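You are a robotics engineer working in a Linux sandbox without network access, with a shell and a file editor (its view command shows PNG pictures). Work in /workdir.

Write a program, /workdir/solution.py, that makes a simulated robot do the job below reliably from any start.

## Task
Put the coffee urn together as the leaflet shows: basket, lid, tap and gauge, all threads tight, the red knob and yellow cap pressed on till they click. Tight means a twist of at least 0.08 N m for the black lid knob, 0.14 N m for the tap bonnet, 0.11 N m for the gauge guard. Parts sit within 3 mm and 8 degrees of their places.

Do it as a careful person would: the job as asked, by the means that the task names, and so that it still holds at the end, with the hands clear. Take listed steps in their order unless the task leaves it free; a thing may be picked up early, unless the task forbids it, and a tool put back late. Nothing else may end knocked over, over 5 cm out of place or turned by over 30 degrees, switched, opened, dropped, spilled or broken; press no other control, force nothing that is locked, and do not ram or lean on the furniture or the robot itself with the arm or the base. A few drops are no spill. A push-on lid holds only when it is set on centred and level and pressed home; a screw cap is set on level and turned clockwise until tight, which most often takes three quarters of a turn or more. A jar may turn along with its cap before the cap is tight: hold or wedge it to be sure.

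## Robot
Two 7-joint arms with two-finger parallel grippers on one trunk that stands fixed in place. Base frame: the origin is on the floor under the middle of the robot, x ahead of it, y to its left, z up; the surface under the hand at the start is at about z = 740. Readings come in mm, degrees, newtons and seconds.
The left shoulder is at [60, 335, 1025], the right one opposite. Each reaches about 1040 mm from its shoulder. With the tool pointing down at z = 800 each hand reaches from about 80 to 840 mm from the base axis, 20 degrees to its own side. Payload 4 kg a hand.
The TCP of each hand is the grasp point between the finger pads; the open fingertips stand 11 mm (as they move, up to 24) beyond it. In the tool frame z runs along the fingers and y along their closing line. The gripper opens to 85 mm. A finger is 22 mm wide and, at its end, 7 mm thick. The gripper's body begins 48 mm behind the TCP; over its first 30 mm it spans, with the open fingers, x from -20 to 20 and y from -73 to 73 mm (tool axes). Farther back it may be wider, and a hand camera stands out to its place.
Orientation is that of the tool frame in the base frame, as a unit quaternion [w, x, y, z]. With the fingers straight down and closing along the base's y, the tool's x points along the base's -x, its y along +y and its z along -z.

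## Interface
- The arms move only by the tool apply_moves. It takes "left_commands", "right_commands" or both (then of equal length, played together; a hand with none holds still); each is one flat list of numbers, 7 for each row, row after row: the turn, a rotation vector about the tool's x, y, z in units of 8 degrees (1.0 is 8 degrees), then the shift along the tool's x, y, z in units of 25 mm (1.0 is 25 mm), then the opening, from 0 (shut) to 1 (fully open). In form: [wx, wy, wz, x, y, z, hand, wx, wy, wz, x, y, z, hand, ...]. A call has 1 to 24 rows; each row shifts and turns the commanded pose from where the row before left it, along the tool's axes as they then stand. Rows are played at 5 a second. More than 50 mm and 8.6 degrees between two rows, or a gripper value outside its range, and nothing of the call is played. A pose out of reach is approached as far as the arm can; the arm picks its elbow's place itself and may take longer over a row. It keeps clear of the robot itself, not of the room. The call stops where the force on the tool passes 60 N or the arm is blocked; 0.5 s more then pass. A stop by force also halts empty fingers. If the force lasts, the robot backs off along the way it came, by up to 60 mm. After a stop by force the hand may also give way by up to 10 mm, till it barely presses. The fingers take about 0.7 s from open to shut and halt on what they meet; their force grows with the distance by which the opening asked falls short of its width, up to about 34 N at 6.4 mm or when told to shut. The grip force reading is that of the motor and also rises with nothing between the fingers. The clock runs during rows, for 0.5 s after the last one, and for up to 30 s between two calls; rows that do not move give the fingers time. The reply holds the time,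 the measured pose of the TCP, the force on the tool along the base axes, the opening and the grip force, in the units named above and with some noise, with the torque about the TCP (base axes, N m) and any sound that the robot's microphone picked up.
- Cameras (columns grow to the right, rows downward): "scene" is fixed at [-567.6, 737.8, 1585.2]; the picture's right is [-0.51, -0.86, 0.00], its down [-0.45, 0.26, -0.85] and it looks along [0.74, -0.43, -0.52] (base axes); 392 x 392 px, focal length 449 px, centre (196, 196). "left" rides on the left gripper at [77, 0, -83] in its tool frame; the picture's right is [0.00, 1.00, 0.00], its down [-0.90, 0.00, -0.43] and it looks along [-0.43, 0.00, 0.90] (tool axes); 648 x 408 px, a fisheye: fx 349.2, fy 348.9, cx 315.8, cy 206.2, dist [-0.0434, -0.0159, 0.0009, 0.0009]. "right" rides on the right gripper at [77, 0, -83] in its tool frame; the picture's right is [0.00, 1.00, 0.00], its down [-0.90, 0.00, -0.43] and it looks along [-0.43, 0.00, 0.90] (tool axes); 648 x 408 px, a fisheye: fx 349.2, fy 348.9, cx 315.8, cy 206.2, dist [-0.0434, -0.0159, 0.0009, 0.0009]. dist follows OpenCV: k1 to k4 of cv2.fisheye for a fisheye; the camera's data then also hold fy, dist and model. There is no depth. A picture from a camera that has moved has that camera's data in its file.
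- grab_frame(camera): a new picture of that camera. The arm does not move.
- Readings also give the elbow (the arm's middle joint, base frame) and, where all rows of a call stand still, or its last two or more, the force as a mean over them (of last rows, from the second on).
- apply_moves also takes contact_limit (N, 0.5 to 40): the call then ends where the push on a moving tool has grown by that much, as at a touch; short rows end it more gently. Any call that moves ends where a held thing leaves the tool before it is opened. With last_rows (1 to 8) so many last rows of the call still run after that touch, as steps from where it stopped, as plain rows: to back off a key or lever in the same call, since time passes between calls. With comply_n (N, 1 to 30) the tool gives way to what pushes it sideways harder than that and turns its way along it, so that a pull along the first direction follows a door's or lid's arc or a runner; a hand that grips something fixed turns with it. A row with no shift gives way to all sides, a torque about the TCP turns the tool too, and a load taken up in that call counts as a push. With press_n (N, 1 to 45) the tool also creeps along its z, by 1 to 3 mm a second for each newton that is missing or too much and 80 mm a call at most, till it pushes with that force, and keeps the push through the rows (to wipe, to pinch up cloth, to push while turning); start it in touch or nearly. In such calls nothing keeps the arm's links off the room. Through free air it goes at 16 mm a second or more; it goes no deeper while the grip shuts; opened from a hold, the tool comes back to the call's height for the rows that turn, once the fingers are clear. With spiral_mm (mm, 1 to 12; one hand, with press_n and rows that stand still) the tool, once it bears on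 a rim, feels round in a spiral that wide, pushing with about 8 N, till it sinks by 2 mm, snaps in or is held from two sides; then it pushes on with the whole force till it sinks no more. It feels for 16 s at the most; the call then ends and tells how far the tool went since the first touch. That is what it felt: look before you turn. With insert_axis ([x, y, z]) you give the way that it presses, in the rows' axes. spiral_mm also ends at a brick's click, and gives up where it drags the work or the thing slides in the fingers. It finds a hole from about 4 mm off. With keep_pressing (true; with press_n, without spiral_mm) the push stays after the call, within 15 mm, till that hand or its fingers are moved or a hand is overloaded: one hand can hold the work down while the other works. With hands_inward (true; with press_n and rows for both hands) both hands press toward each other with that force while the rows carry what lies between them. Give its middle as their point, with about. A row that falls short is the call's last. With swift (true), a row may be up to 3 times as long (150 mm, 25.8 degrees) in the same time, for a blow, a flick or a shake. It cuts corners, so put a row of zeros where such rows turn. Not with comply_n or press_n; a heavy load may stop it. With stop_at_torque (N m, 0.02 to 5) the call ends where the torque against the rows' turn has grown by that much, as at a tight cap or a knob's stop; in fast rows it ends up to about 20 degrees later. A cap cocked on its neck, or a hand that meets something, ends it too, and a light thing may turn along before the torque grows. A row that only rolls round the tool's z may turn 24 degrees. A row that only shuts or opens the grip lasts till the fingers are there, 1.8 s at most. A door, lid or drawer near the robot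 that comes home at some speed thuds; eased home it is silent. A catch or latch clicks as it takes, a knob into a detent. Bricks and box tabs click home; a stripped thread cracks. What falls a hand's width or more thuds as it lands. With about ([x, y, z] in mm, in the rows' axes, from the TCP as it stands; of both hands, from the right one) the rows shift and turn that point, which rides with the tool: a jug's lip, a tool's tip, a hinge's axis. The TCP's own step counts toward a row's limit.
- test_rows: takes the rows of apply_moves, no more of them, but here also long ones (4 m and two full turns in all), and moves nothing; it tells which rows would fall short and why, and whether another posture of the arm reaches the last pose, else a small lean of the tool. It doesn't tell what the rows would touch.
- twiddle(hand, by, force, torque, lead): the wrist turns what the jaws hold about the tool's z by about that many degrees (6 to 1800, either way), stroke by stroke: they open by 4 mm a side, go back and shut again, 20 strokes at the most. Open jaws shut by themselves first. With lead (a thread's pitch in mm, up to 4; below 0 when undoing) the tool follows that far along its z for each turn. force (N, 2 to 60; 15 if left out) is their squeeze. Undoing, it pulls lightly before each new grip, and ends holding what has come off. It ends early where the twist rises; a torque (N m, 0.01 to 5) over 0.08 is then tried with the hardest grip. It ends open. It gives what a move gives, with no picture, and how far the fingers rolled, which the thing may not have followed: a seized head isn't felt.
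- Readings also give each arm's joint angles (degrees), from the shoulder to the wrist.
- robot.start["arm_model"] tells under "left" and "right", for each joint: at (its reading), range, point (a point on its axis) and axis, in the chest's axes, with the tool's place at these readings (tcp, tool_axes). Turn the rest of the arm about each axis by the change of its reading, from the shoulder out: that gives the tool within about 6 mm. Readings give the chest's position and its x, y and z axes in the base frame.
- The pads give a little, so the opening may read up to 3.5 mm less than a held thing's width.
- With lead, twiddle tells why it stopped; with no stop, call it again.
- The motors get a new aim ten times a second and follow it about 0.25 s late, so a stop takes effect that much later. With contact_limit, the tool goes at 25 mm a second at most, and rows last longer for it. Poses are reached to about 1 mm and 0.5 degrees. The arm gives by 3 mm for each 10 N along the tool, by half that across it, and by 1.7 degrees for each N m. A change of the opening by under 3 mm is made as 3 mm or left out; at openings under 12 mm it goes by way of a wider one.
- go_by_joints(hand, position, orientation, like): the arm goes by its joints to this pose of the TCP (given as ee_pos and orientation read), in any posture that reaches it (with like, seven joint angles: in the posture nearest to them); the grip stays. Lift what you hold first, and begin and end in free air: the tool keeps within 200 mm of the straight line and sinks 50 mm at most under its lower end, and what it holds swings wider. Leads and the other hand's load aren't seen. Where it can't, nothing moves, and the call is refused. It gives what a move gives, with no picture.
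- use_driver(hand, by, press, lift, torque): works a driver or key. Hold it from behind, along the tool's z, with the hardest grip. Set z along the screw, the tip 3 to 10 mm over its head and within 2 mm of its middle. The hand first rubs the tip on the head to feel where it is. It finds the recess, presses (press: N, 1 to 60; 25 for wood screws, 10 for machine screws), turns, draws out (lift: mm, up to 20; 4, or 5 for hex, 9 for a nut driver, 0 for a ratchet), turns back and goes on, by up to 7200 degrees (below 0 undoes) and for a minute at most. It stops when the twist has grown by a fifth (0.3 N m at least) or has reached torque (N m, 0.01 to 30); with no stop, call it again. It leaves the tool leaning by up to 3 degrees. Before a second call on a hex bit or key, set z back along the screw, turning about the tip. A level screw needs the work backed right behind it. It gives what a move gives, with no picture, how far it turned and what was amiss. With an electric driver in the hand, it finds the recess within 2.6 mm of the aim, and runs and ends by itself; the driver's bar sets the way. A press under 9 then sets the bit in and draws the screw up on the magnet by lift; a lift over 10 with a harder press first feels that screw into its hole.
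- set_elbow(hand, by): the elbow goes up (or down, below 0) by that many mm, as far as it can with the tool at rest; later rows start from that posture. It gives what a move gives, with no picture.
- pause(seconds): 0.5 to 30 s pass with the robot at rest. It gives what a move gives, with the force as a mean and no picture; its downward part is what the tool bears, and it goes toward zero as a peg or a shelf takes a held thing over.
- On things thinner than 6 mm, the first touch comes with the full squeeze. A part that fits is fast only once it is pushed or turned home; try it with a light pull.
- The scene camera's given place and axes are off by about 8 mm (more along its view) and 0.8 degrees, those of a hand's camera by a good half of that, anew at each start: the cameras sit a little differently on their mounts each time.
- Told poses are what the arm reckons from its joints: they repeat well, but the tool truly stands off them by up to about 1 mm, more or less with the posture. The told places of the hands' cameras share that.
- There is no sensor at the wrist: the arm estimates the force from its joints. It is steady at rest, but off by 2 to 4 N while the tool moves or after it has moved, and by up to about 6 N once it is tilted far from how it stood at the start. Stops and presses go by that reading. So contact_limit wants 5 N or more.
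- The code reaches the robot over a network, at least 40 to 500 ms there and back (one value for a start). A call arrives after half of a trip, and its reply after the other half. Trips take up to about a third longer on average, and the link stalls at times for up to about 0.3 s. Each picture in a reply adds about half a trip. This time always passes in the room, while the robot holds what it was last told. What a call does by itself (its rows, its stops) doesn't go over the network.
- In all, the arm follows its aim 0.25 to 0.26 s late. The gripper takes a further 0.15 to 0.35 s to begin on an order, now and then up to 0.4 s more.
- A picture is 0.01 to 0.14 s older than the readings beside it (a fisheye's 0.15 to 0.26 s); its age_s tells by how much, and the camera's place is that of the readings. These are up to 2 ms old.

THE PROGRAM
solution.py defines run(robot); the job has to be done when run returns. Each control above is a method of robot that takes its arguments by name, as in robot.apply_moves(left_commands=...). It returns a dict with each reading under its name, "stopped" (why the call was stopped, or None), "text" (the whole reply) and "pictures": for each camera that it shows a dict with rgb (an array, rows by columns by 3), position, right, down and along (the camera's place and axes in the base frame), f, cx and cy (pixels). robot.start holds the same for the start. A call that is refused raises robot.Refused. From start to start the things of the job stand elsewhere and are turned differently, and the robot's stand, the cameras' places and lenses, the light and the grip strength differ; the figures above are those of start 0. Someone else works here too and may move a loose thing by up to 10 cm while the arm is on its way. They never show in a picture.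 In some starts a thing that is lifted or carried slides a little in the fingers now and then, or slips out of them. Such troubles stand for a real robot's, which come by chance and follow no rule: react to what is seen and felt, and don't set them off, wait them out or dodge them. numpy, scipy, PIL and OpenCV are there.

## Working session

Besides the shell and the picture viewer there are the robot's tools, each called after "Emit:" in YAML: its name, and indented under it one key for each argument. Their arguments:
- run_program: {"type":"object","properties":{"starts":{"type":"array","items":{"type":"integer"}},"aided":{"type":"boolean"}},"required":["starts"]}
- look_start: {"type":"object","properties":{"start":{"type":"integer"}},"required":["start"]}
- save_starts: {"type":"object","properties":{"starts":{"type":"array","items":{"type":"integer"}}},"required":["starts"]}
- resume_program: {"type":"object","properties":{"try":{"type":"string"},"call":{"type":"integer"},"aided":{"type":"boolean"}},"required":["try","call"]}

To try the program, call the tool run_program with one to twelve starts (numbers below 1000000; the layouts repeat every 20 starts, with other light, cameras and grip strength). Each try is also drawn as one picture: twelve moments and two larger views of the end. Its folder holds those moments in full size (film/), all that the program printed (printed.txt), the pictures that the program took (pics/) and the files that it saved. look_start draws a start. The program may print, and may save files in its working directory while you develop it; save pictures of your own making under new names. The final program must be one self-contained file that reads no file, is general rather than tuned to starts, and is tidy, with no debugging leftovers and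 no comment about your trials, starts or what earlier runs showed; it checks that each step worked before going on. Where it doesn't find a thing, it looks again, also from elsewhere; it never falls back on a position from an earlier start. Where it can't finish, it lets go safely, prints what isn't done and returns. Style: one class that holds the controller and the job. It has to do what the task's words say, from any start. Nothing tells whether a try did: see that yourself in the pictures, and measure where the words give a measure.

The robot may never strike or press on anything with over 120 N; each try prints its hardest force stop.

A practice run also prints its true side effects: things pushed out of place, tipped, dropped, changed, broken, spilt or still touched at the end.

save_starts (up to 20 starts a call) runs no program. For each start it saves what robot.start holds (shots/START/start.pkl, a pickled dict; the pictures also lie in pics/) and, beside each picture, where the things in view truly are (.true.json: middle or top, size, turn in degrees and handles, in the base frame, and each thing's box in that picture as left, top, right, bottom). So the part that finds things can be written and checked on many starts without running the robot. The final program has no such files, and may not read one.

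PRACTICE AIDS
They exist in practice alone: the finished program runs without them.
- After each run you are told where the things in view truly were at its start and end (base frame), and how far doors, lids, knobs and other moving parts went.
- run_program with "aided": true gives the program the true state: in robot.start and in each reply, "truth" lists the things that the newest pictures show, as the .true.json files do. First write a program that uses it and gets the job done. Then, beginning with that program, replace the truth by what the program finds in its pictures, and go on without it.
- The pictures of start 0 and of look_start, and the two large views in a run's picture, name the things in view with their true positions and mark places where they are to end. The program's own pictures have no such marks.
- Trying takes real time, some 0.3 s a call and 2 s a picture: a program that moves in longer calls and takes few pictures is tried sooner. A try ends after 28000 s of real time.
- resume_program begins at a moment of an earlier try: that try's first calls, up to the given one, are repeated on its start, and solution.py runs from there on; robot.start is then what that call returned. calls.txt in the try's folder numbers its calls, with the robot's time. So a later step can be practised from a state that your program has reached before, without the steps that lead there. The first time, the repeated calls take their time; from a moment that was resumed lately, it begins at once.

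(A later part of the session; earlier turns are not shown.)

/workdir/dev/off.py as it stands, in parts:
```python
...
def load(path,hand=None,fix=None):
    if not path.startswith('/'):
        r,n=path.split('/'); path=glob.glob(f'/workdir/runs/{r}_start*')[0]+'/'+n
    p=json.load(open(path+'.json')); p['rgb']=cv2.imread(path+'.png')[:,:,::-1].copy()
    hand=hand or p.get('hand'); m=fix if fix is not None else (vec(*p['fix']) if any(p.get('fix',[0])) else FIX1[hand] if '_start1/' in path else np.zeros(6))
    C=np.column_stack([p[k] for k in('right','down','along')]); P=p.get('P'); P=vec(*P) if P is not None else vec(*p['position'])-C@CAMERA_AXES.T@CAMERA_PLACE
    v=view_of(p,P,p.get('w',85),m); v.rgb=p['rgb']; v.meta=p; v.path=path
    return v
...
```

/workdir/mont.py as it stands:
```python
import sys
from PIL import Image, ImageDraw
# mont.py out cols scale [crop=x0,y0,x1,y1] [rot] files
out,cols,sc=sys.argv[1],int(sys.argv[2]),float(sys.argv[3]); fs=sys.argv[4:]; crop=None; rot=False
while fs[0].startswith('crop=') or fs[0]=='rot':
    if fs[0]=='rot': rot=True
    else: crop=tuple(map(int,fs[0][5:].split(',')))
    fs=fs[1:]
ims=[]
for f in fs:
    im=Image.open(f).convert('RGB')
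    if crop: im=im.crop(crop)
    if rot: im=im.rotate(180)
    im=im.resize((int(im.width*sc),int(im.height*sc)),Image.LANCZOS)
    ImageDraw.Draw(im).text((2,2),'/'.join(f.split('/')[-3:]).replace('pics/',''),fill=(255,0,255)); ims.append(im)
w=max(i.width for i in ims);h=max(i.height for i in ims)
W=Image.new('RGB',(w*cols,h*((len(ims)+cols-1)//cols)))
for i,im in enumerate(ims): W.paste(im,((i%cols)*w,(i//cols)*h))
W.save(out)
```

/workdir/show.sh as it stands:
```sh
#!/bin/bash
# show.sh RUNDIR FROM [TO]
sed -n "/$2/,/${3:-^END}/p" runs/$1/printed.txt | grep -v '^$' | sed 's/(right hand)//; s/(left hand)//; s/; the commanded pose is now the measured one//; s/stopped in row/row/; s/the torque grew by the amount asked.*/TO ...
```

```bash
cd /workdir && for s in 69 60; do echo "#### $s"; awk '/^== gauge guard/{f=1} f&&n++<62' runs/030_start$s/printed.txt | grep -v 'TRUE MOVED' | cut -c1-200; done
```

```text
#### 69
== gauge guard t=1051 call 515
   confirm [0.35, 0.09]
   found 0.31 [ 615.88 -419.11  757.85] [ 0.29 -0.96 -0.03] true [615.0, -418.0, 760.0] tilt 90 z[745.0, 776.0]
   grips [466, 2, 4, 2]
   hover gauge guard [ 598.67 -361.18  760.13] 0.1912932019767434 [ 1.55 -4.78  0.  ] 286.65837299320185 0
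   down [ 0.44 -0.06 -1.32] t=1068.0 r [ 617.7 -424.   769.1] hd -73.2 lean [ 0.44 -0.18] F [-0.4 -0.2  0. ] Tz 0.24 w 36.4 0.1  
   held [-65.58   0.     9.39] 20.8
   TRUE INHAND gauge guard [-6.51  0.23 -2.07] tilt 77 t 1075.8
   set down 37.04660989995287 [722.59 -36.65 760.04] [ 0.   -1.   -0.03] -90.0 0
   confirm [0.45, 0.18]
   found 0.44 [726.1  -96.45 760.73] [-0.   -1.   -0.03] true [727.0, -96.0, 752.0] tilt 92 z[731.0, 774.0]
   grips [13, 11, 3, 3]
   hover gauge guard [727.49 -37.35 763.02] 0.5291244096514534 [ 1.22 -6.36  0.  ] 89.85033114904897 -55.0
gauge guard: the gauge guard is no longer where it was seen; trying again
      ELBOW raised right 1116.4
   confirm [0.35, 0.0]
   found 0.37 [725.84 -96.35 762.48] [-0.   -1.   -0.03] true [727.0, -96.0, 752.0] tilt 92 z[731.0, 774.0]
   grips [28, 26, 18, 18]
   hover gauge guard [727.12 -38.92 764.77] 0.7079709373007617 [ 1.06 -8.03  0.  ] 89.80888379847079 -55.0
gauge guard: the gauge guard is no longer where it was seen; trying again
   confirm [0.32, 0.0]
   survey gauge cap [0.7, 0.01, 0.01, 0.01]
   survey gauge guard [0.62, 0.23, 0.21, 0.17]
   confirm [0.42, 0.19, -0.05]
   found 0.51 [726.38 -96.08 759.18] [-0.   -1.   -0.03] true [727.0, -96.0, 752.0] tilt 92 z[731.0, 774.0]
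   grips [44, 41, 33, 33]
   hover gauge guard [727.2  -31.   761.46] 0.6273890486847642 [ 0.65 -0.38  0.  ] 89.85172354523955 -20
   down [ 0.32 -0.02 -0.27] t=1213.2 r [ 727.1 -101.9  773.8] hd 90.1 lean [19.87  0.01] F [-0.4  1.   1.3] Tz 0.04 w 36.8 0.0  
   held [62.49  0.   35.7 ] 19.6
   TRUE INHAND gauge guard [-1.4  -0.27  6.68] tilt 84 t 1221.9
   set down 30.043503 [727.35   3.37 760.17] [-0.   -1.   -0.04] 90.0 -20
   confirm [0.4, 0.0]
   found 0.39 [726.59 -61.57 762.98] [ 0.   -1.   -0.03] true [727.0, -61.0, 752.0] tilt 92 z[731.0, 774.0]
   grips [13, 99, 3, 4]
   hover gauge guard [728.08   3.87 765.27] 0.5557147533333769 [ 1.76 -0.01  0.  ] 90.24077691025555 -55.0
   down [ 0.2  -0.36 -0.47] t=1257.6 r [728.5 -98.8 773.9] hd 89.9 lean [54.91 -0.04] F [-2.6 -1.8  0.5] Tz -0.24 w 36.4 0.0  
   held [51.97 -0.   88.97] 19.6
   TRUE INHAND gauge guard [-8.74 -0.26  6.59] tilt 49 t 1269.9
   set down 0.0 [ 642.45 -263.64  745.  ] [0. 0. 1.] -119.99999999999999 37.094193930181596
   confirm [0.77]
   found 0.83 [ 648.99 -255.16  810.5 ] [0. 0. 1.] true [648.0, -254.0, 810.0] tilt 0 z[745.0, 876.0]
   grips [0, 0, 1, 13]
   hover gauge guard [ 648.97 -255.11  745.  ] 0.6621149346734411 [-0.03  0.04  0.  ] 0.0 0.0
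   down [0.13 0.71 0.48] t=1308.6 r [ 649.1 -254.4  884.4] hd 0.3 lean [0.11 0.  ] F [0.3 0.1 0.7] Tz 0.06 w 36.4 0.1  
   held [ -0.14   0.   139.4 ] 20.8
   grip gauge guard 0.51 0.51 [0. 0. 0.] 0.0
   aim gauge guard gauge tube 0.5 [ 523.09 -146.14  821.  ] [ 0.51  1.01 22.  ]
   true guide [523.0, -146.0, 883.0] tilt 0 z[821.0, 945.0] inhand [519.0, -135.0, 1066.0] tilt 0 z[1000.0, 1131.0]
   lower gauge guard [-0.38 -1.52  0.6 ] t=1330.0 r [ 522.7 -147.4  967. ] hd -77.7 lean [-0.16 -0.02] F [0.5 1.2 1.1] Tz 0.08 w 20.8 38.9 stopped in row 9 (right hand): the force on the tool changed 
   turn 219 t=1343.1 r [ 522.7 -147.5  965. ] hd -87.7 lean [-0.24 -0.09] F [-3.9 -3.5  6.6] Tz 0.03 w 20.4 38.4  
   turn 440 t=1356.9 r [ 523.2 -147.1  960. ] hd -88.1 lean [-0.16 -0.  ] F [-0.5 -5.9  5.5] Tz 0.13 w 19.6 38.8  
   turn 660 t=1370.3 r [ 523.5 -148.5  959.5] hd -88.1 lean [-0.32 -0.17] F [-1.5 -9.2  8.1] Tz 0.09 w 19.6 38.8  
   turn 880 t=1384.5 r [ 524.4 -151.   957.4] hd -88.2 lean [-0.16 -0.  ] F [  0.5 -14.6   6.3] Tz 0.12 w 19.6 38.7  
   turn 1039 t=1400.0 r [ 525.5 -149.6  962.8] hd -27.0 lean [-0.89  0.21] F [  2.2 -19.7   9.9] Tz 0.42 w 19.6 38.3  
gauge guard: the gauge guard is not on its thread; trying again
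      ELBOW raised right 1413.7
#### 60
== gauge guard t=1041 call 524
   confirm [0.56]
   found 0.60 [ 544.91 -407.47  752.85] [ 0.77  0.64 -0.03] true [544.0, -407.0, 752.0] tilt 92 z[731.0, 774.0]
   grips [179, 1, 105, 1]
   hover gauge guard [ 493.85 -449.1   755.13] 0.6464275505683721 [-0.73  0.22  0.  ] 39.73800434556426 0
   down [-0.36 -0.3   0.48] t=1058.7 r [ 543.7 -407.4  765.9] hd 40.1 lean [-0.12  0.32] F [-0.5 -0.2  0.4] Tz 0.21 w 36.8 0.0  
   held [-64.93  -0.    11.13] 19.2
   TRUE INHAND gauge guard [-0.73 -0.03  0.9 ] tilt 80 t 1066.8
   set down 38.81869807750266 [ 697.41 -354.89  760.05] [ 0.    1.   -0.03] 90.0 0
   confirm [0.51, 0.09, 0.25]
   found 0.47 [ 698.99 -289.8   761.26] [ 0.    1.   -0.03] true [698.0, -291.0, 752.0] tilt 92 z[730.0, 775.0]
   grips [18, 3, 8, 3]
   hover gauge guard [ 699.   -351.09  763.54] 0.7495156103551652 [0.01 4.16 0.  ] -90.00443875565571 -55.0
   down [-1.22  0.78 -0.54] t=1104.6 r [ 697.8 -248.   772.1] hd -90.0 lean [-55.05   0.21] F [-0.7 -2.  -0.6] Tz 0.17 w 36.4 0.1  
   held [52.05 -0.   89.4 ] 19.2
   TRUE INHAND gauge guard [-4.84  0.09  9.72] tilt 49 t 1116.5
   set down 0.0 [ 591.11 -107.38  745.  ] [-0.  0.  1.] -90.0 36.9506650310988
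   confirm [0.7, 0.1, 0.1]
   found 0.79 [590.75 -95.68 810.5 ] [0. 0. 1.] true [590.0, -96.0, 810.0] tilt 0 z[745.0, 876.0]
   grips [0, 0, 0, 15]
   hover gauge guard [591.18 -96.01 745.  ] 0.6560747089439365 [ 0.43 -0.33  0.  ] 0.0 0.0
   down [-0.48 -0.69  0.18] t=1149.2 r [590.7 -96.7 884.1] hd 0.1 lean [-0.34  0.34] F [ 0.5 -1.7 -1.2] Tz 0.05 w 36.4 0.0  
   held [  1.32  -0.   139.09] 19.2
   grip gauge guard 0.38 0.4 [0.01 0.   1.  ] 0.0
   aim gauge guard gauge tube 0.26 [521.93  -1.82 821.  ] [ 0.15  0.33 22.  ]
   true guide [521.0, -3.0, 883.0] tilt 0 z[821.0, 945.0] inhand [520.0, 10.0, 1065.0] tilt 0 z[999.0, 1130.0]
   lower gauge guard [-1.19 -0.36  0.51] t=1168.5 r [521.3  -1.2 966.6] hd -78.3 lean [0.13 0.34] F [-0.9 -1.6  0.1] Tz 0.25 w 19.2 36.1 stopped in row 9 (right hand): the force on the tool changed by
   turn 220 t=1182.0 r [521.3  -0.8 964.9] hd -74.3 lean [ 0.09 -0.07] F [-3.6 -3.   5.8] Tz 0.02 w 19.2 36.1  
   turn 440 t=1196.8 r [521.2  -0.5 957.9] hd -74.3 lean [ 0.25 -0.05] F [-2.   0.3  6.8] Tz 0.15 w 19.2 35.9  
   turn 660 t=1212.5 r [521.3   1.  956.2] hd -74.2 lean [0.32 0.04] F [-3.7  5.1  5. ] Tz -0.05 w 19.2 35.9  
   turn 879 t=1227.3 r [523.   -0.3 955.7] hd -73.7 lean [ 0.18 -0.14] F [1.4 6.  6.4] Tz -0.06 w 19.2 35.8  
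   turn 1040 t=1240.9 r [521.3  -4.2 955.2] hd -14.7 lean [-0.07  0.36] F [-2.7  1.   6.8] Tz 0.07 w 19.2 35.6  
   turn 1049 t=1248.6 r [523.9  -5.6 954.1] hd 136.2 lean [-0.55 -0.76] F [-0.3 -1.6 -0.7] Tz 0.08 w 20.8 35.7 stopped in row 3 (right hand): the torque grew by the amount asked; the commanded pose is
   turn 1093 t=1256.9 r [522.4  -1.1 957.3] hd 102.2 lean [ 0.25 -0.05] F [-1.3 -0.9 -1.5] Tz -0.11 w 19.6 36.2 stopped in row 13 (right hand): the torque grew by the amount asked; the commanded pose 
   turn 1094 t=1262.1 r [521.1  -3.1 960.6] hd 144.5 lean [-0.07  0.14] F [-1.1 -1.  -2.4] Tz -0.08 w 19.6 35.6 stopped in row 2 (right hand): the torque grew by the amount asked; the commanded pose i
   turn 1095 t=1266.6 r [521.4  -3.4 961. ] hd 145.4 lean [-0.15  0.29] F [-0.9 -2.1 -1.6] Tz -0.16 w 19.6 35.9 stopped in row 2 (right hand): the torque grew by the amount asked; the commanded pose i
   turn 1095 t=1271.3 r [520.7  -2.8 960.5] hd 145.7 lean [-0.29  0.21] F [ 0.4 -2.  -1.7] Tz 0.09 w 19.6 36.2 stopped in row 2 (right hand): the torque grew by the amount asked; the commanded pose is
      ELBOW raised right 1278.0
   seat gauge guard [0.71 0.52]
   SEATED gauge guard [523.0, -5.0, 887.0] tilt 0 z[821.0, 952.0] want 821.5
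== gauge cap t=1282 call 611
   confirm [0.68]
   found 0.70 [ 331.63 -235.11  754.5 ] [0. 0. 1.] true [331.0, -235.0, 754.0] tilt 0 z[745.0, 764.0]
   grips [93, 156, 207, 223]
   hover gauge cap [ 331.06 -234.53  745.  ] 0.7218020117723549 [-0.56  0.58  0.  ] 0.0 0.0
   down [-1.36  0.53 -0.2 ] t=1294.7 r [ 329.7 -234.   775.5] hd -0.1 lean [0.   0.23] F [-1.1 -1.6 -0.3] Tz 0.21 w 40.8 0.0  
   held [ 1.49  0.   30.49] 24.8
   grip gauge cap 0.15 0.28 [ 0.22  0.   -5.06] 1.9999999999426923
   aim gauge cap gauge guard 0.59 [523.99  -5.07 821.5 ] [ 2.21 -2.93 22.5 ]
   true guide [523.0, -5.0, 887.0] tilt 0 z[821.0, 952.0] inhand [521.0, -2.0, 1016.0] tilt 1 z[1007.0, 1026.0]
   lower gauge cap [-0.06  0.83  2.6 ] t=1306.9 r [523.7  -3.  981.1] hd -78.6 lean [0.4  0.12] F [ 0.2 -3.  -0.6] Tz 0.1 w 24.8 35.7 stopped in row 4 (right hand): the force on the tool changed by as
   lower gauge cap [-0.36  0.15 -0.3 ] t=1309.5 r [523.3  -3.6 978.2] hd -78.6 lean [ 0.25 -0.06] F [-0.1  0.   2.9] Tz 0.22 w 24.8 36.3  
   press 12 t=1311.3 r [523.5  -3.4 978.1] hd -78.6 lean [ 0.35 -0.29] F [-1.5 -0.6 11.9] Tz 0.21 w 24.8 35.7  
      HEARD snap t 1313.1
   press 19 t=1313.1 r [523.2  -3.1 977.2] hd -78.6 lean [ 0.52 -0.27] F [-4.1 -1.4 18.6] Tz 0.2 w 24.8 35.4  snap
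   seat gauge cap [0.7  0.81]
   SEATED gauge cap [523.0, -5.0, 956.0] tilt 0 z[946.0, 965.0] want 946
END t 1327.2 fitted 16
```

```bash
cd /workdir && W=210 ./show.sh 030_start75 '^== water' | grep -v 'TRUE MOVED' | head -20; grep -n '' runs/030_start75/calls.txt | awk -F'[ :]+' '1' | sed -n '205,222p' | cut -c1-260; ls runs/030_start75 | grep -i spreader | head
```

```text
== water spreader t=374 call 216
 confirm [0.78]
 found 0.76 [ 716.35 -225.73 753. ] [0. 0. 1.] true [715.0, -226.0, 753.0] z[745.0, 761.0]
 grips [8, 8, 12, 36]
 hover water spreader [ 716.34 -225.93 745. ] 0.81 [-0.01 -0.2 0. ] 0.0 0.0
 down [-0.44 0.43 -0.76] t=387.6 r [ 715.9 -225.5 773.1] hd -0.1 F [0.4 0. 0.2] Tz -0.18 w 38.1 0.0 
 held [ 0.44 0. 28.1 ] 22.1
 TRUE INHAND water spreader [ 1.77 0.08 -0.58] tilt 2 t 394.5
water spreader: the water spreader has left its place in the fingers; trying again
 confirm [-0.01, -0.06, -0.08]
 confirm []
 survey water spreader [0.11, 0.09, 0.07, 0.07]
 survey seat cup [0.76, 0.03, 0.01, 0.0]
 survey red tap knob [0.63, 0.0, 0.0, 0.0]
 survey gauge cap [0.65, 0.02, 0.01, 0.01]
 survey gauge seal [0.74, 0.05, 0.03, 0.02]
 survey tap bonnet [0.81, 0.45, 0.3, 0.05]
 survey black lid knob [0.78, 0.18, 0.12, 0.06]
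 survey tap stem [0.68, 0.19, 0.16, 0.08]
 survey gauge tube [0.39, 0.23, 0.11, 0.1]
205:205 352.6 s apply_moves
206:206 356.8 s apply_moves
207:207 357.9 s apply_moves
208:208 358.0 s grab_frame
209:209 359.4 s apply_moves
210:210 360.6 s apply_moves
211:211 365.4 s apply_moves
212:212 368.7 s apply_moves
213:213 368.8 s grab_frame
214:214 370.4 s apply_moves
215:215 370.5 s grab_frame
216:216 374.0 s apply_moves
217:217 377.5 s apply_moves
218:218 378.5 s apply_moves
219:219 378.6 s grab_frame
220:220 380.1 s apply_moves
221:221 381.1 s apply_moves
222:222 381.2 s grab_frame
073_find_water_spreader.json
073_find_water_spreader.png
074_find_water_spreader.json
074_find_water_spreader.png
075_hover_water_spreader.json
075_hover_water_spreader.png
076_aim_water_spreader.json
076_aim_water_spreader.png
077_find_water_spreader.json
077_find_water_spreader.png
```

```bash
cd /workdir && W=210 ./show.sh 030_start64 '^== wide' | grep -v 'TRUE MOVED' | grep -v 'survey [^w]' | head -40; grep 'survey' runs/030_start64/printed.txt | head -16; W=210 ./show.sh 030_start66 '^== seat cup' | head -50
```

```text
== wide basket spring t=272 call 156
 confirm [0.01, 0.07]
 confirm [-0.01, -0.01, 0.04]
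 confirm [0.11]
 confirm [-0.06]
 confirm [0.2, -0.09, 0.02]
 survey water spreader [0.69, 0.15, 0.12, 0.09]
 survey wide basket spring [0.64, 0.24, 0.24, 0.19]
 confirm [0.04, 0.06, 0.1]
 confirm [-0.02]
 confirm [-0.14, -0.12, 0.0]
 confirm [0.13, 0.22, -0.04]
 confirm [0.09, -0.02, 0.05]
 survey water spreader [0.69, 0.11, 0.1, 0.08]
 survey wide basket spring [0.6, 0.27, 0.24, 0.14]
 confirm [0.02, 0.04, 0.07]
 confirm [0.18, 0.12, 0.16]
 ELBOW raised right 432.1
 confirm [-0.18, 0.07, 0.04]
 confirm [0.2, -0.04, -0.0]
 confirm [-0.01, -0.01, 0.14]
 survey water spreader [0.67, 0.13, 0.07, 0.07]
 survey wide basket spring [0.54, 0.31, 0.26, 0.23]
 confirm [-0.01, 0.06, 0.06]
 confirm [0.23, -0.02, -0.01]
 confirm [0.1, 0.0, -0.06]
 confirm [-0.0]
 confirm [0.08, -0.02, -0.06]
 confirm [0.02, 0.07, 0.17]
UNFINISHED the wide basket spring is not to be found
END t 532.3 fitted 1
   survey water spreader [0.69, 0.16, 0.12, 0.09]
   survey seat cup [0.61, 0.04, 0.02, 0.0]
   survey red tap knob [0.56, 0.0, 0.0, 0.0]
   survey gauge cap [0.39, 0.02, 0.0, 0.0]
   survey gauge seal [0.68, 0.13, 0.13, 0.09]
   survey tap bonnet [0.81, 0.43, 0.24, 0.05]
   survey black lid knob [0.71, 0.09, 0.08, 0.07]
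   survey tap stem [0.59, 0.23, 0.16, 0.14]
   survey wide basket spring [0.6, 0.25, 0.23, 0.23]
   survey gauge tube [0.54, 0.15, 0.13, 0.12]
   survey gauge guard [0.57, 0.21, 0.15, 0.14]
   survey narrow tap spring [0.59, 0.2, 0.12, 0.1]
   survey mesh filter [0.77, 0.29, 0.14, 0.13]
   survey urn lid [0.7, 0.16, 0.11, 0.1]
   survey coffee basket [0.5, 0.1, 0.08, 0.08]
   survey pump tube [0.61, 0.1, 0.1, 0.07]
== seat cup t=566 call 321
 confirm [0.82]
 found 0.86 [ 314.38 -241.59 754. ] [0. 0. 1.] true [315.0, -241.0, 754.0] z[745.0, 763.0]
 grips [102, 160, 207, 223]
 hover seat cup [ 314.49 -241.86 745. ] 0.83 [ 0.11 -0.26 0. ] -30.0 0.0
 down [ 0.11 0.36 -0.21] t=577.9 r [ 314.6 -241.5 779.8] hd -29.8 F [-0.7 -0.5 -0.3] Tz -0.02 w 34.3 0.0 
seat cup: the seat cup did not come up; trying again
 confirm [0.76]
 found 0.87 [ 314.57 -241.82 754. ] [0. 0. 1.] true [315.0, -242.0, 754.0] z[745.0, 763.0]
 grips [102, 160, 207, 223]
 hover seat cup [ 315.11 -242.36 745. ] 0.88 [ 0.54 -0.53 0. ] 30.0 0.0
 down [-0.01 -0.34 0.19] t=596.1 r [ 315.1 -242.7 780.2] hd 29.8 F [-0.4 -1.5 0. ] Tz 0.15 w 34.3 0.1 
seat cup: the seat cup did not come up; trying again
 confirm [0.7]
 found 0.85 [ 315.11 -242.67 754. ] [0. 0. 1.] true [316.0, -242.0, 754.0] z[745.0, 763.0]
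 grips [103, 160, 207, 223]
 hover seat cup [ 315.29 -242.95 745. ] 0.83 [ 0.18 -0.28 0. ] -75.0 0.0
 down [-0.49 0.15 -0.01] t=615.6 r [ 314.8 -242.8 780. ] hd -75.2 F [ 0.4 -1.4 -1. ] Tz 0.08 w 33.9 0.1 
seat cup: the seat cup is not between the fingers; trying again
 confirm [0.64]
 found 0.87 [ 314.79 -242.97 754. ] [0. 0. 1.] true [315.0, -243.0, 754.0] z[745.0, 763.0]
 grips [117, 175, 222, 238]
 hover seat cup [ 315.39 -243.03 745. ] 0.83 [ 0.61 -0.06 0. ] 30.0 0.0
 down [-0.29 -0.17 0.69] t=632.3 r [ 315.1 -243.2 780.7] hd 30.1 F [ 1.2 -0.9 0.5] Tz 0.03 w 33.2 0.1 
 held [ 0.41 0. 35.7 ] 14.3
 grip seat cup 0.18 0.42 [-1.94 0. 1.94] -5.9999999999426
 ADOPTED
 aim seat cup tap 0.76 [608.68 -92.34 799. ] [ 1.96 -2.81 0. ]
 true guide - inhand [607.0, -89.0, 906.0] z[897.0, 915.0]
 lower seat cup [-0.23 -0.09 9.19] t=645.1 r [606.6 -91.4 879.8] hd -30.5 F [ 0. -0.7 1.4] Tz -0.11 w 14.3 5.2 row 5 : TOUCH
 lower seat cup [0.91 0.13 9.7 ] t=647.5 r [607.5 -91.2 880.3] hd -30.5 F [ 0.1 -1.4 1.5] Tz -0.09 w 14.3 4.9 row 4 : TOUCH
 lower seat cup [ 1.41 -1.04 9.61] t=649.8 r [608.1 -92. 880.2] hd -30.4 F [ 0.9 -1.7 3.2] Tz -0.14 w 14.3 5.3 row 4 : TOUCH
 lower seat cup [0.54 0.09 9.29] t=652.2 r [607.3 -91.2 879.9] hd -30.4 F [-0.3 -1.1 1.5] Tz -0.17 w 14.3 4.9 row 4 : TOUCH
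 lower seat cup [-0.33 -0.72 9.5 ] t=654.5 r [606.3 -91.9 880.1] hd -30.3 F [ 1.6 -1.5 0. ] Tz -0.16 w 14.3 4.4 row 4 : TOUCH
 lower seat cup [ 0.2 -1.2 9.5] t=656.9 r [606.9 -92.4 880.1] hd -30.8 F [ 1.1 -1.6 1.7] Tz -0.27 w 14.3 5.1 row 4 : TOUCH
 TRUE INHAND seat cup [ 0.94 -0.86 -0.86] tilt 6 t 660.4
 grip seat cup 0.42 0.42 [0.65 0. 0.04] 1.9999999999426932
 aim seat cup tap 0.82 [608.56 -92.1 799. ] [-0.13 0.23 0. ]
 true guide - inhand [610.0, -92.0, 909.0] tilt 6 z[899.0, 919.0]
 lower seat cup [0.08 0.98 9.49] t=664.4 r [606.6 -90.2 880.1] hd -30.2 F [ 0. -1.7 0.4] Tz -0.03 w 14.3 4.9 row 6 : TOUCH
 lower seat cup [-0.07 -0.99 9.39] t=666.7 r [606.6 -91.9 880. ] hd -30.7 F [-0.1 -1.4 2.5] Tz -0.16 w 14.3 5.2 row 4 : TOUCH
 lower seat cup [1.47 1.62 9.61] t=669.1 r [607.9 -89.3 880.2] hd -30.7 F [0.1 0.3 2.6] Tz -0.36 w 14.3 5.5 row 4 : TOUCH
 lower seat cup [0.68 1.97 9.7 ] t=671.4 r [607.2 -88.9 880.3] hd -30.2 F [ 1.1 -0.2 2.3] Tz -0.28 w 14.3 4.8 row 4 : TOUCH
 lower seat cup [-2.14 2.55 10.1 ] t=673.7 r [604.5 -88.2 880.7] hd -30.6 F [ 0.4 -1.9 0.4] Tz -0.24 w 14.3 5.4 row 4 : TOUCH
 lower seat cup [-2.18 0.16 9.5 ] t=676.2 r [604.4 -90.8 880.1] hd -30.6 F [ 1. -1.5 2.4] Tz -0.2 w 14.3 5.2 row 5 : TOUCH
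 lower seat cup [-1.65 -1.12 9.19] t=678.5 r [605. -92.1 879.8] hd -30.7 F [ 0. -0.9 2.3] Tz -0.12 w 14.3 5.4 row 4 : TOUCH
 lower seat cup [ 0.69 -1.98 10.02] t=680.8 r [607. -92.8 880.6] hd -30.3 F [ 1.5 -1. 1.8] Tz -0.26 w 14.3 5.5 row 4 : TOUCH
 TRUE INHAND seat cup [ 1.39 -0.06 -0.87] tilt 12 t 685.0
 set down 0.0 [ 540.35 -264.09 745. ] [-0. 0. 1.] -59.99999999999999 -5.889388203407272
seat cup: the seat cup does not go into its place; trying again
```

```bash
cd /workdir && ls runs/030_start64 | grep -i 'wide.*png' | head -4; python3 mont.py tmp/a.png 2 1.0 $(ls runs/030_start64/*wide*.png | head -2) runs/030_start75/076_aim_water_spreader.png $(ls runs/030_start66/*aim_seat_cup*.png | head -1); python3 - <<'E'
import json
for f in ['075_hover_water_spreader','076_aim_water_spreader']:
    j=json.load(open('runs/030_start75/'+f+'.json')); print(j['P'],j['w'],j['call'],j['t'],[ (t['name'],t['centre']) for t in j['truth'] if t['name'] in('water spreader','coffee urn body')])
E
W=210 ./show.sh 030_start75 '^== mesh' '^== water'; sed -n 223,232p runs/030_start75/calls.txt
```

```text
057_find_wide_basket_spring.png
058_find_wide_basket_spring.png
059_find_wide_basket_spring.png
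060_find_wide_basket_spring.png
[716.3, -225.7, 818.6] 38.1 224 384.4 [('coffee urn body', [526.0, -46.0, 847.0]), ('water spreader', [715.0, -226.0, 753.0])]
[440.9, -65.4, 1037.6] 20.3 230 394.5 [('coffee urn body', [510.0, -58.0, 847.0]), ('water spreader', [443.0, -64.0, 1018.0])]
== mesh filter t=338 call 194
 confirm [0.87, 0.13]
 found 0.88 [545.11 395.31 756. ] [0. 0. 1.] true [545.0, 395.0, 756.0] z[745.0, 767.0]
 grips [25, 29, 136, 178]
 hover mesh filter [545.17 395.03 745. ] 0.90 [ 0.06 -0.28 0. ] 0.0 0.0
 down [-0.67 -0.03 -0.43] t=349.6 l [544.5 395. 776.2] hd -0.2 F [1.3 1.1 1. ] Tz 0.19 w 41.9 0.1 
 held [ 0.73 -0. 31.2 ] 25.9
 grip mesh filter 0.58 0.62 [-0.44 0. 0.02] -1.9999999999426923
 aim mesh filter coffee basket 0.79 [493.67 -28.09 887. ] [ -1.77 0.31 147. ]
 true guide [494.0, -28.0, 911.0] z[887.0, 935.0] inhand [453.0, 7.0, 1021.0] tilt 0 z[1009.0, 1032.0]
 lower mesh filter [-0.52 -0.14 0.6 ] t=365.4 l [492.6 -27.9 921.8] hd -39.9 F [1.9 1.3 1.2] Tz 0.09 w 25.9 36.8 row 20 : TOUCH
 seat mesh filter [0.75 0.84]
 SEATED mesh filter [493.0, -28.0, 901.0] z[890.0, 912.0] want 890
== water spreader t=374 call 216
223 384.4 s apply_moves
224 384.5 s grab_frame
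225 385.4 s apply_moves
226 387.6 s apply_moves
227 389.4 s apply_moves
228 390.6 s apply_moves
229 394.5 s apply_moves
230 394.6 s grab_frame
231 395.9 s apply_moves
232 398.5 s apply_moves
```

View /workdir/tmp/a.png

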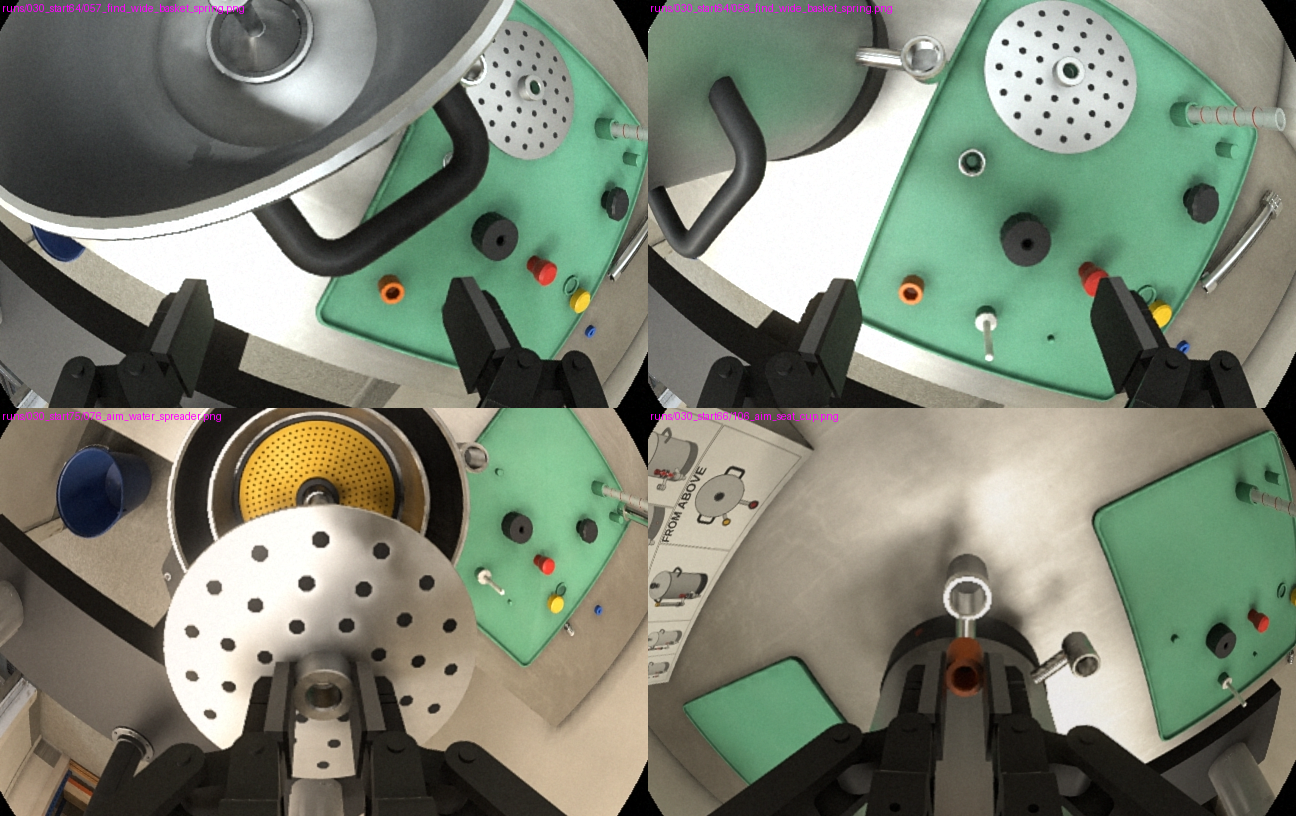

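```bash
cd /workdir && W=210 ./show.sh 030_start66 'does not go into' | head -22; echo; W=200 ./show.sh 030_start76 '^== black' '^== seat' | head -14;  W=200 ./show.sh 030_start76 '^== gauge seal' '^== gauge guard'
```

```text
seat cup: the seat cup does not go into its place; trying again
 confirm [0.71]
 found 0.80 [ 540.72 -264.88 754. ] [0. 0. 1.] true [541.0, -264.0, 754.0] z[745.0, 763.0]
 grips [0, 3, 121, 169]
 hover seat cup [ 541.12 -264.84 745. ] 0.75 [0.41 0.03 0. ] 0.0 0.0
 down [-0.42 -0.26 -0.01] t=711.2 r [ 540.7 -265.1 780. ] hd -0.1 F [-0.4 -0.5 -0.4] Tz -0.03 w 33.9 0.2 
 held [ 0.42 -0. 35. ] 20.3
seat cup: the seat cup has left its place in the fingers; trying again
 confirm []
 confirm []
 survey seat cup [0.12, 0.03, 0.02, 0.02]
 survey red tap knob [0.55, 0.03, 0.02, 0.01]
 survey gauge cap [0.54, 0.02, 0.01, 0.0]
 survey gauge seal [0.63, 0.03, 0.02, 0.02]
 survey tap bonnet [0.8, 0.27, 0.1, 0.08]
 survey tap stem [0.45, 0.1, 0.09, 0.08]
 survey gauge tube [0.37, 0.21, 0.13, 0.12]
 survey gauge guard [0.49, 0.24, 0.2, 0.18]
 survey narrow tap spring [0.33, 0.22, 0.11, 0.1]
 SURVEY MISS seat cup [356, 497, 557, 482]
 confirm []
 confirm []

== black lid knob t=446 call 260
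 confirm [0.81, -0.01]
 found 0.84 [ 687.28 -354.38 759. ] [0. 0. 1.] true [687.0, -354.0, 759.0] z[745.0, 773.0]
 grips [46, 45, 5, 89]
 hover black lid knob [ 687.15 -354.45 745. ] 0.77 [-0.13 -0.08 0. ] -45.0 -30
 down [-0.34 0.74 -1.1 ] t=459.0 r [ 680.1 -347. 775.8] hd -45.1 F [ 0.3 -1.1 0.7] Tz 0.15 w 50.0 0.1 
 held [-6.42 0. 31.82] 33.5
 TRUE INHAND black lid knob [-0.43 0.13 0.48] tilt 18 t 466.0
 set down 0.50 [ 695.37 -230.45 745.03] [-0. 0. 1.] -29.999999999999996 -30
 confirm [0.83, 0.0, 0.17]
 found 0.87 [ 694.94 -229.97 759. ] [0. 0. 1.] true [695.0, -229.0, 759.0] z[745.0, 773.0]
 grips [0, 0, 1, 14]
 hover black lid knob [ 694.97 -229.57 745. ] 0.52 [0.04 0.4 0. ] 0.0 0.0
 down [0.03 0.47 0.32] t=490.9 r [ 695. -229.1 780.3] hd -0.3 F [1.1 0.2 1.8] Tz 0.14 w 51.3 0.1 
== gauge seal t=911 call 481
 confirm [0.65]
 found 0.66 [ 521.2 -421.48 749.5 ] [0. 0. 1.] true [521.0, -421.0, 749.0] z[745.0, 754.0]
 grips [7, 17, 137, 172]
 hover gauge seal [ 521.23 -420.16 745. ] 0.87 [0.03 1.32 0. ] 75.0 10
 down [0.27 0.29 0.79] t=924.4 r [ 522.4 -416.5 774. ] hd 75.1 F [ 0.1 -1.7 1.6] Tz 0.05 w 30.0 0.1 
 held [ 1.16 -0. 29.23] 12.4
 grip gauge seal 0.28 0.57 [0.17 0. 0.99] 0.0
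 ADOPTED
 aim gauge seal gauge socket 0.62 [ 521.98 -116.15 799. ] [-0.75 -0.69 0. ]
 true guide - inhand [523.0, -115.0, 888.0] tilt 1 z[884.0, 893.0]
 lower gauge seal [ 0.16 0.12 -1.1 ] t=938.8 r [ 523.1 -119.7 855.4] hd -74.9 F [-0.6 -1. 4.4] Tz 0.12 w 12.4 13.2 
 seat gauge seal [0.2 0.44]
 SEATED gauge seal [523.0, -116.0, 816.0] z[812.0, 821.0] want 812
== gauge tube t=946 call 501
 confirm [0.66]
 found 0.87 [ 740.34 -330.67 807. ] [0. 0. 1.] true [740.0, -331.0, 807.0] z[745.0, 869.0]
 grips [6, 1, 1, 9]
 hover gauge tube [ 740.43 -330.21 745. ] 0.49 [0.09 0.45 0. ] 45.0 0.0
 down [-0.13 0.31 0.91] t=958.1 r [ 740.3 -329.9 865. ] hd 45.0 F [-0.4 0.6 2. ] Tz 0.23 w 30.5 0.0 
 held [ -0.35 0. 120. ] 13.5
 grip gauge tube 0.41 0.41 [0. 0. 0.] 0.0
 aim gauge tube gauge socket 0.74 [ 521.4 -116.64 799. ] [-0.58 -0.49 0. ]
 true guide - inhand [521.0, -116.0, 946.0] z[884.0, 1008.0]
 lower gauge tube [-0.02 0.37 -0.8 ] t=971.4 r [ 520.8 -116.7 940.2] hd -74.9 F [-0.1 -0.8 3.5] Tz 0.15 w 13.5 21.3 
 seat gauge tube [0.74 0.49]
 SEATED gauge tube [521.0, -116.0, 883.0] z[821.0, 945.0] want 821
== gauge guard t=979 call 520
```

```bash
cd /workdir && grep -h -E '^   grip ' runs/030_*/printed.txt | sed 's/  */ /g; s/\(\.[0-9][0-9]\)[0-9]\{4,\}/\1/g' | sort | awk '{printf "%s |", $0; if (NR%2==0) print ""}' | cut -c1-200; grep -h -E '^   held' runs/030_*/printed.txt | wc -l; for d in runs/030_*; do W=200 ./show.sh $(basename $d) '^== seat cup' '^== tap stem' | grep -E 'grips|held|lower' | head -4 | cut -c1-130; done
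```

```text
 grip black lid knob 0.35 0.44 [-0.61 0. 0.96] -1.99 | grip black lid knob 0.37 0.45 [0. 0. 1.] 0.0 |
 grip black lid knob 0.37 0.46 [-0.59 0. -1.04] -1.99 | grip black lid knob 0.46 0.46 [0. 0. 0.] 0.0 |
 grip black lid knob 0.46 0.53 [0. 0. 1.] 0.0 | grip black lid knob 0.47 0.47 [0. 0. 0.] 0.0 |
 grip coffee basket 0.37 0.51 [ 1. 0. -0.01] 1.99 | grip coffee basket 0.48 0.53 [ 0. 0. -1.] 0.0 |
 grip coffee basket 0.5 0.5 [0. 0. 0.] 0.0 | grip coffee basket 0.5 0.59 [ 0.99 0. -0.01] 1.99 |
 grip coffee basket 0.53 0.55 [-0. 0. 1.] 0.0 | grip coffee basket 0.56 0.56 [0. 0. 0.] 0.0 |
 grip coffee basket 0.57 0.57 [0. 0. 0.] 0.0 | grip gauge cap 0.15 0.27 [ 0.56 0. -4. ] 3.99 |
 grip gauge cap 0.15 0.28 [ 0.22 0. -5.06] 1.99 | grip gauge guard 0.38 0.4 [0.01 0. 1. ] 0.0 |
 grip gauge guard 0.39 0.43 [0. 0. 2.] 0.0 | grip gauge guard 0.47 0.49 [0. 0. 1.] 0.0 |
 grip gauge guard 0.5 0.5 [0. 0. 0.] 0.0 | grip gauge guard 0.51 0.51 [0. 0. 0.] 0.0 |
 grip gauge seal 0.28 0.57 [0.17 0. 0.99] 0.0 | grip gauge seal 0.44 0.47 [ 0.67 0. -0.12] 3.99 |
 grip gauge seal 0.45 0.45 [0. 0. 0.] 0.0 | grip gauge seal 0.48 0.5 [ 0.3 0. -0.03] 1.99 |
 grip gauge seal 0.53 0.54 [ 0.64 0. -0.21] 3.99 | grip gauge tube 0.41 0.41 [0. 0. 0.] 0.0 |
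 grip gauge tube 0.41 0.42 [7.06 0. 1.75] 3.99 | grip gauge tube 0.52 0.53 [7.15 0. 1.79] 3.99 |
 grip gauge tube 0.53 0.53 [0. 0. 0.] 0.0 | grip gauge tube 0.54 0.58 [3.51 0. 0.96] 1.99 |
 grip mesh filter 0.56 0.56 [-0.43 0. -0.02] -1.99 | grip mesh filter 0.57 0.63 [ 0. 0. -2.] 0.0 |
 grip mesh filter 0.58 0.61 [-0. 0. -1.] 0.0 | grip mesh filter 0.58 0.62 [-0.44 0. 0.02] -1.99 |
 grip mesh filter 0.6 0.66 [-0. 0. -1.] 0.0 | grip mesh filter 0.61 0.64 [-0.01 0. -1. ] 0.0 |
 grip mesh filter 0.63 0.63 [0. 0. 0.] 0.0 | grip narrow tap spring 0.22 0.32 [-2.05 0. 1.02] -7.99 |
 grip narrow tap spring 0.29 0.33 [-1.53 0. 0.98] -5.99 | grip narrow tap spring 0.31 0.33 [-1.01 0. -0.02] -3.99 |
 grip narrow tap spring 0.38 0.42 [-2.92 0. -0.28] -11.99 | grip narrow tap spring 0.42 0.44 [-3. 0. -0.46] -11.99 |
 grip pump tube 0.39 0.39 [-0. 0. -1.] 0.0 | grip pump tube 0.4 0.41 [0.01 0. 2. ] 0.0 |
 grip pump tube 0.42 0.45 [-0.02 0. -5. ] 0.0 | grip pump tube 0.43 0.48 [-0.01 0. -2. ] 0.0 |
 grip pump tube 0.44 0.44 [0. 0. 0.] 0.0 | grip pump tube 0.44 0.45 [ 0. 0. -1.] 0.0 |
 grip pump tube 0.47 0.47 [-0. 0. 1.] 0.0 | grip pump tube 0.49 0.49 [ 0. 0. -1.] 0.0 |
 grip red tap knob 0.35 0.35 [-0.66 0. -0.01] -1.99 | grip red tap knob 0.38 0.43 [-0. 0. 1.] 0.0 |
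 grip red tap knob 0.45 0.45 [0. 0. 0.] 0.0 | grip red tap knob 0.47 0.47 [0. 0. 0.] 0.0 |
 grip red tap knob 0.47 0.47 [0. 0. 0.] 0.0 | grip seat cup 0.18 0.42 [-1.94 0. 1.94] -5.99 |
 grip seat cup 0.3 0.36 [-1.79 0. 0.94] -5.99 | grip seat cup 0.31 0.38 [-1.61 0. -0.05] -5.99 |
 grip seat cup 0.33 0.4 [-2.35 0. 0.73] -7.99 | grip seat cup 0.35 0.47 [-2.6 0. 1.8] -7.99 |
 grip seat cup 0.42 0.42 [0.65 0. 0.04] 1.99 | grip seat cup 0.42 0.5 [-1.71 0. -0.08] -5.99 |
 grip tap bonnet 0.51 0.65 [0. 0. 1.] 0.0 | grip tap bonnet 0.55 0.55 [0. 0. 0.] 0.0 |
 grip tap bonnet 0.56 0.56 [ 0.47 0. -0.02] 1.99 | grip tap bonnet 0.56 0.59 [ 0.47 0. -0.01] 1.99 |
 grip tap bonnet 0.58 0.62 [ 0.46 0. -0.03] 1.99 | grip tap stem 0.26 0.28 [-1.65 0. 1.96] -1.99 |
 grip tap stem 0.27 0.28 [-1.56 0. -0.07] -1.99 | grip tap stem 0.3 0.34 [-3.59 0. 5.84] -3.99 |
 grip tap stem 0.32 0.35 [-3.41 0. 3.85] -3.99 | grip tap stem 0.37 0.41 [-1.63 0. 0.97] -1.99 |
 grip urn lid 0.41 0.51 [-0. 0. -1.] 0.0 | grip urn lid 0.52 0.53 [-0. 0. 1.] 0.0 |
 grip urn lid 0.52 0.56 [ 0.01 0. -1. ] 0.0 | grip urn lid 0.52 0.57 [ 0. 0. -1.] 0.0 |
 grip urn lid 0.53 0.54 [0. 0. 1.] 0.0 | grip urn lid 0.58 0.58 [0. 0. 0.] 0.0 |
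 grip water spreader 0.51 0.54 [0. 0. 1.] 0.0 | grip water spreader 0.54 0.54 [0. 0. 0.] 0.0 |
 grip water spreader 0.56 0.59 [0. 0. 1.] 0.0 | grip water spreader 0.58 0.58 [0. 0. 0.] 0.0 |
 grip water spreader 0.63 0.63 [0. 0. 0.] 0.0 | grip water spreader 0.64 0.64 [0. 0. 0.] 0.0 |
 grip wide basket spring 0.22 0.3 [-1.33 0. -0.04] -5.99 | grip wide basket spring 0.24 0.33 [-3.09 0. 0.53] -11.99 |
 grip wide basket spring 0.27 0.39 [-2.52 0. 0.81] -9.99 | grip wide basket spring 0.3 0.4 [-2.37 0. 0.64] -9.99 |
 grip wide basket spring 0.31 0.38 [-1.76 0. -1.2 ] -7.99 | grip wide basket spring 0.31 0.39 [-2.28 0. -2.07] -11.99 |
 grip wide basket spring 0.31 0.39 [-3.51 0. 3.54] -11.99 |
99
 grips [3, 9, 156, 185]
 held [ 0.05 -0. 35.4 ] 15.2
 lower seat cup [0.63 0.34 0. ] t=655.3 r [612.4 42.9 868.4] hd -31.6 F [ 0.9 -1. 0.7] Tz 0.12 w 15.2 6.3 
 grips [5, 10, 179, 224]
 held [ 0.31 -0. 35.2 ] 15.1
 lower seat cup [-0.38 0.03 0.6 ] t=633.3 r [ 609.6 -119.8 868.8] hd -32.0 F [-1.6 -0.4 -0.6] Tz 0.05 w 15.1 7.0 row 6 : TOUCH
 grips [102, 160, 207, 223]
 grips [102, 160, 207, 223]
 grips [103, 160, 207, 223]
 grips [117, 175, 222, 238]
 grips [5, 10, 173, 221]
 held [-0.79 0. 35. ] 15.2
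 lower seat cup [-0.01 0.55 0. ] t=692.6 r [ 614.3 -102.6 868. ] hd -31.0 F [-2.2 -0.2 4.3] Tz 0.03 w 15.2 6.6 
 grips [1, 4, 129, 206]
 held [ 0.34 0. 34.5 ] 14.8
 lower seat cup [-0.38 -0.54 0.9 ] t=691.6 r [ 615. -105.2 868.4] hd -29.0 F [-0.1 1.3 2.9] Tz 0.01 w 14.8 6.8 row 6 : TOUCH
 grips [2, 3, 122, 195]
 held [-0.11 0. 35.8 ] 15.1
 lower seat cup [ 0.13 1.08 -0.7 ] t=652.5 r [612.4 -66.5 868.1] hd -28.0 F [-1.1 -1.6 3.4] Tz 0.01 w 15.1 7.2 
```

```bash
cd /workdir && awk '$2>1395 && $2<1426' runs/030_start69/calls.txt; python3 - <<'E'
import json,glob
for f in sorted(glob.glob('runs/030_start69/*.json')):
    j=json.load(open(f))
    if 1400<j['t']<1430: print(f,j['P'],j['w'],j['t'],j['position'])
E
ls runs/030_start69 | grep -v -E '^[0-9]{3}_' ; ls runs/030_start69/film; grep -h -A0 -E '^   held' runs/030_*/printed.txt | awk '{print $NF}' | sort -n | tr '\n' ' '
```

```text
631 1400.0 s apply_moves
632 1405.9 s apply_moves
633 1407.5 s apply_moves
634 1410.5 s apply_moves
635 1413.7 s set_elbow
636 1418.8 s apply_moves
637 1420.1 s apply_moves
638 1420.5 s grab_frame
639 1422.8 s apply_moves
640 1424.0 s apply_moves
641 1424.3 s grab_frame
runs/030_start69/165_find_gauge_guard.json [616.7, -166.6, 954.1] 14.0 1420.1 [653.4, -161.7, 1062.2]
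runs/030_start69/166_find_gauge_guard.json [615.2, -259.3, 922.3] 13.6 1424.0 [657.5, -254.4, 1026.3]
runs/030_start69/167_over_right.json [413.3, -219.6, 1023.3] 84.8 1429.9 [490.4, -219.8, 1105.5]
calls.txt
ck_00.ck
ck_01.ck
ck_02.ck
ck_03.ck
ck_04.ck
ck_05.ck
ck_06.ck
ck_07.ck
ck_08.ck
ck_09.ck
ck_10.ck
ck_11.ck
ck_12.ck
ck_13.ck
ck_14.ck
film
film.png
pics
printed.txt
solution.py
00_0s.png
01_52s.png
02_89s.png
03_149s.png
04_268s.png
05_379s.png
06_586s.png
07_766s.png
08_950s.png
09_1197s.png
10_1406s.png
11_1743s.png
-- -- -- -- -- -- -- -- -- -- -- -- -- -- -- -- -- -- -- -- -- -- -- -- -- -- -- -- -- -- -- -- -- -- -- -- -- -- -- -- -- -- -- -- -- -- -- -- -- -- -- -- -- -- -- -- -- -- -- -- -- -- -- -- -- -- -- -- -- -- -- -- -- -- -- -- -- -- -- -- -- -- -- -- -- -- -- -- -- -- -- -- -- -- -- -- -- -- 5.9 5.9 6.0 6.0 6.0 9.9 10.0 10.0 10.0 10.0 10.1 10.1 10.1 11.5 11.7 12.4 12.4 12.4 13.2 13.2 13.3 13.5 13.5 13.6 13.6 13.6 13.6 13.7 14.3 14.8 15.1 15.1 15.2 15.2 15.7 15.9 16.0 16.0 16.0 16.0 16.1 17.6 18.4 18.7 18.7 18.8 18.9 18.9 19.2 19.2 19.2 19.6 19.6 20.3 20.3 20.7 20.8 20.8 20.8 20.9 21.8 21.8 21.9 21.9 22.0 22.0 22.0 22.0 22.0 22.1 22.1 22.1 23.4 23.5 23.8 24.0 24.0 24.0 24.8 25.0 25.5 25.7 25.9 25.9 25.9 26.0 26.0 33.1 33.2 33.5 33.5 33.6 33.6 34.0 34.8 35.9 35.9 36.0 36.0 
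```

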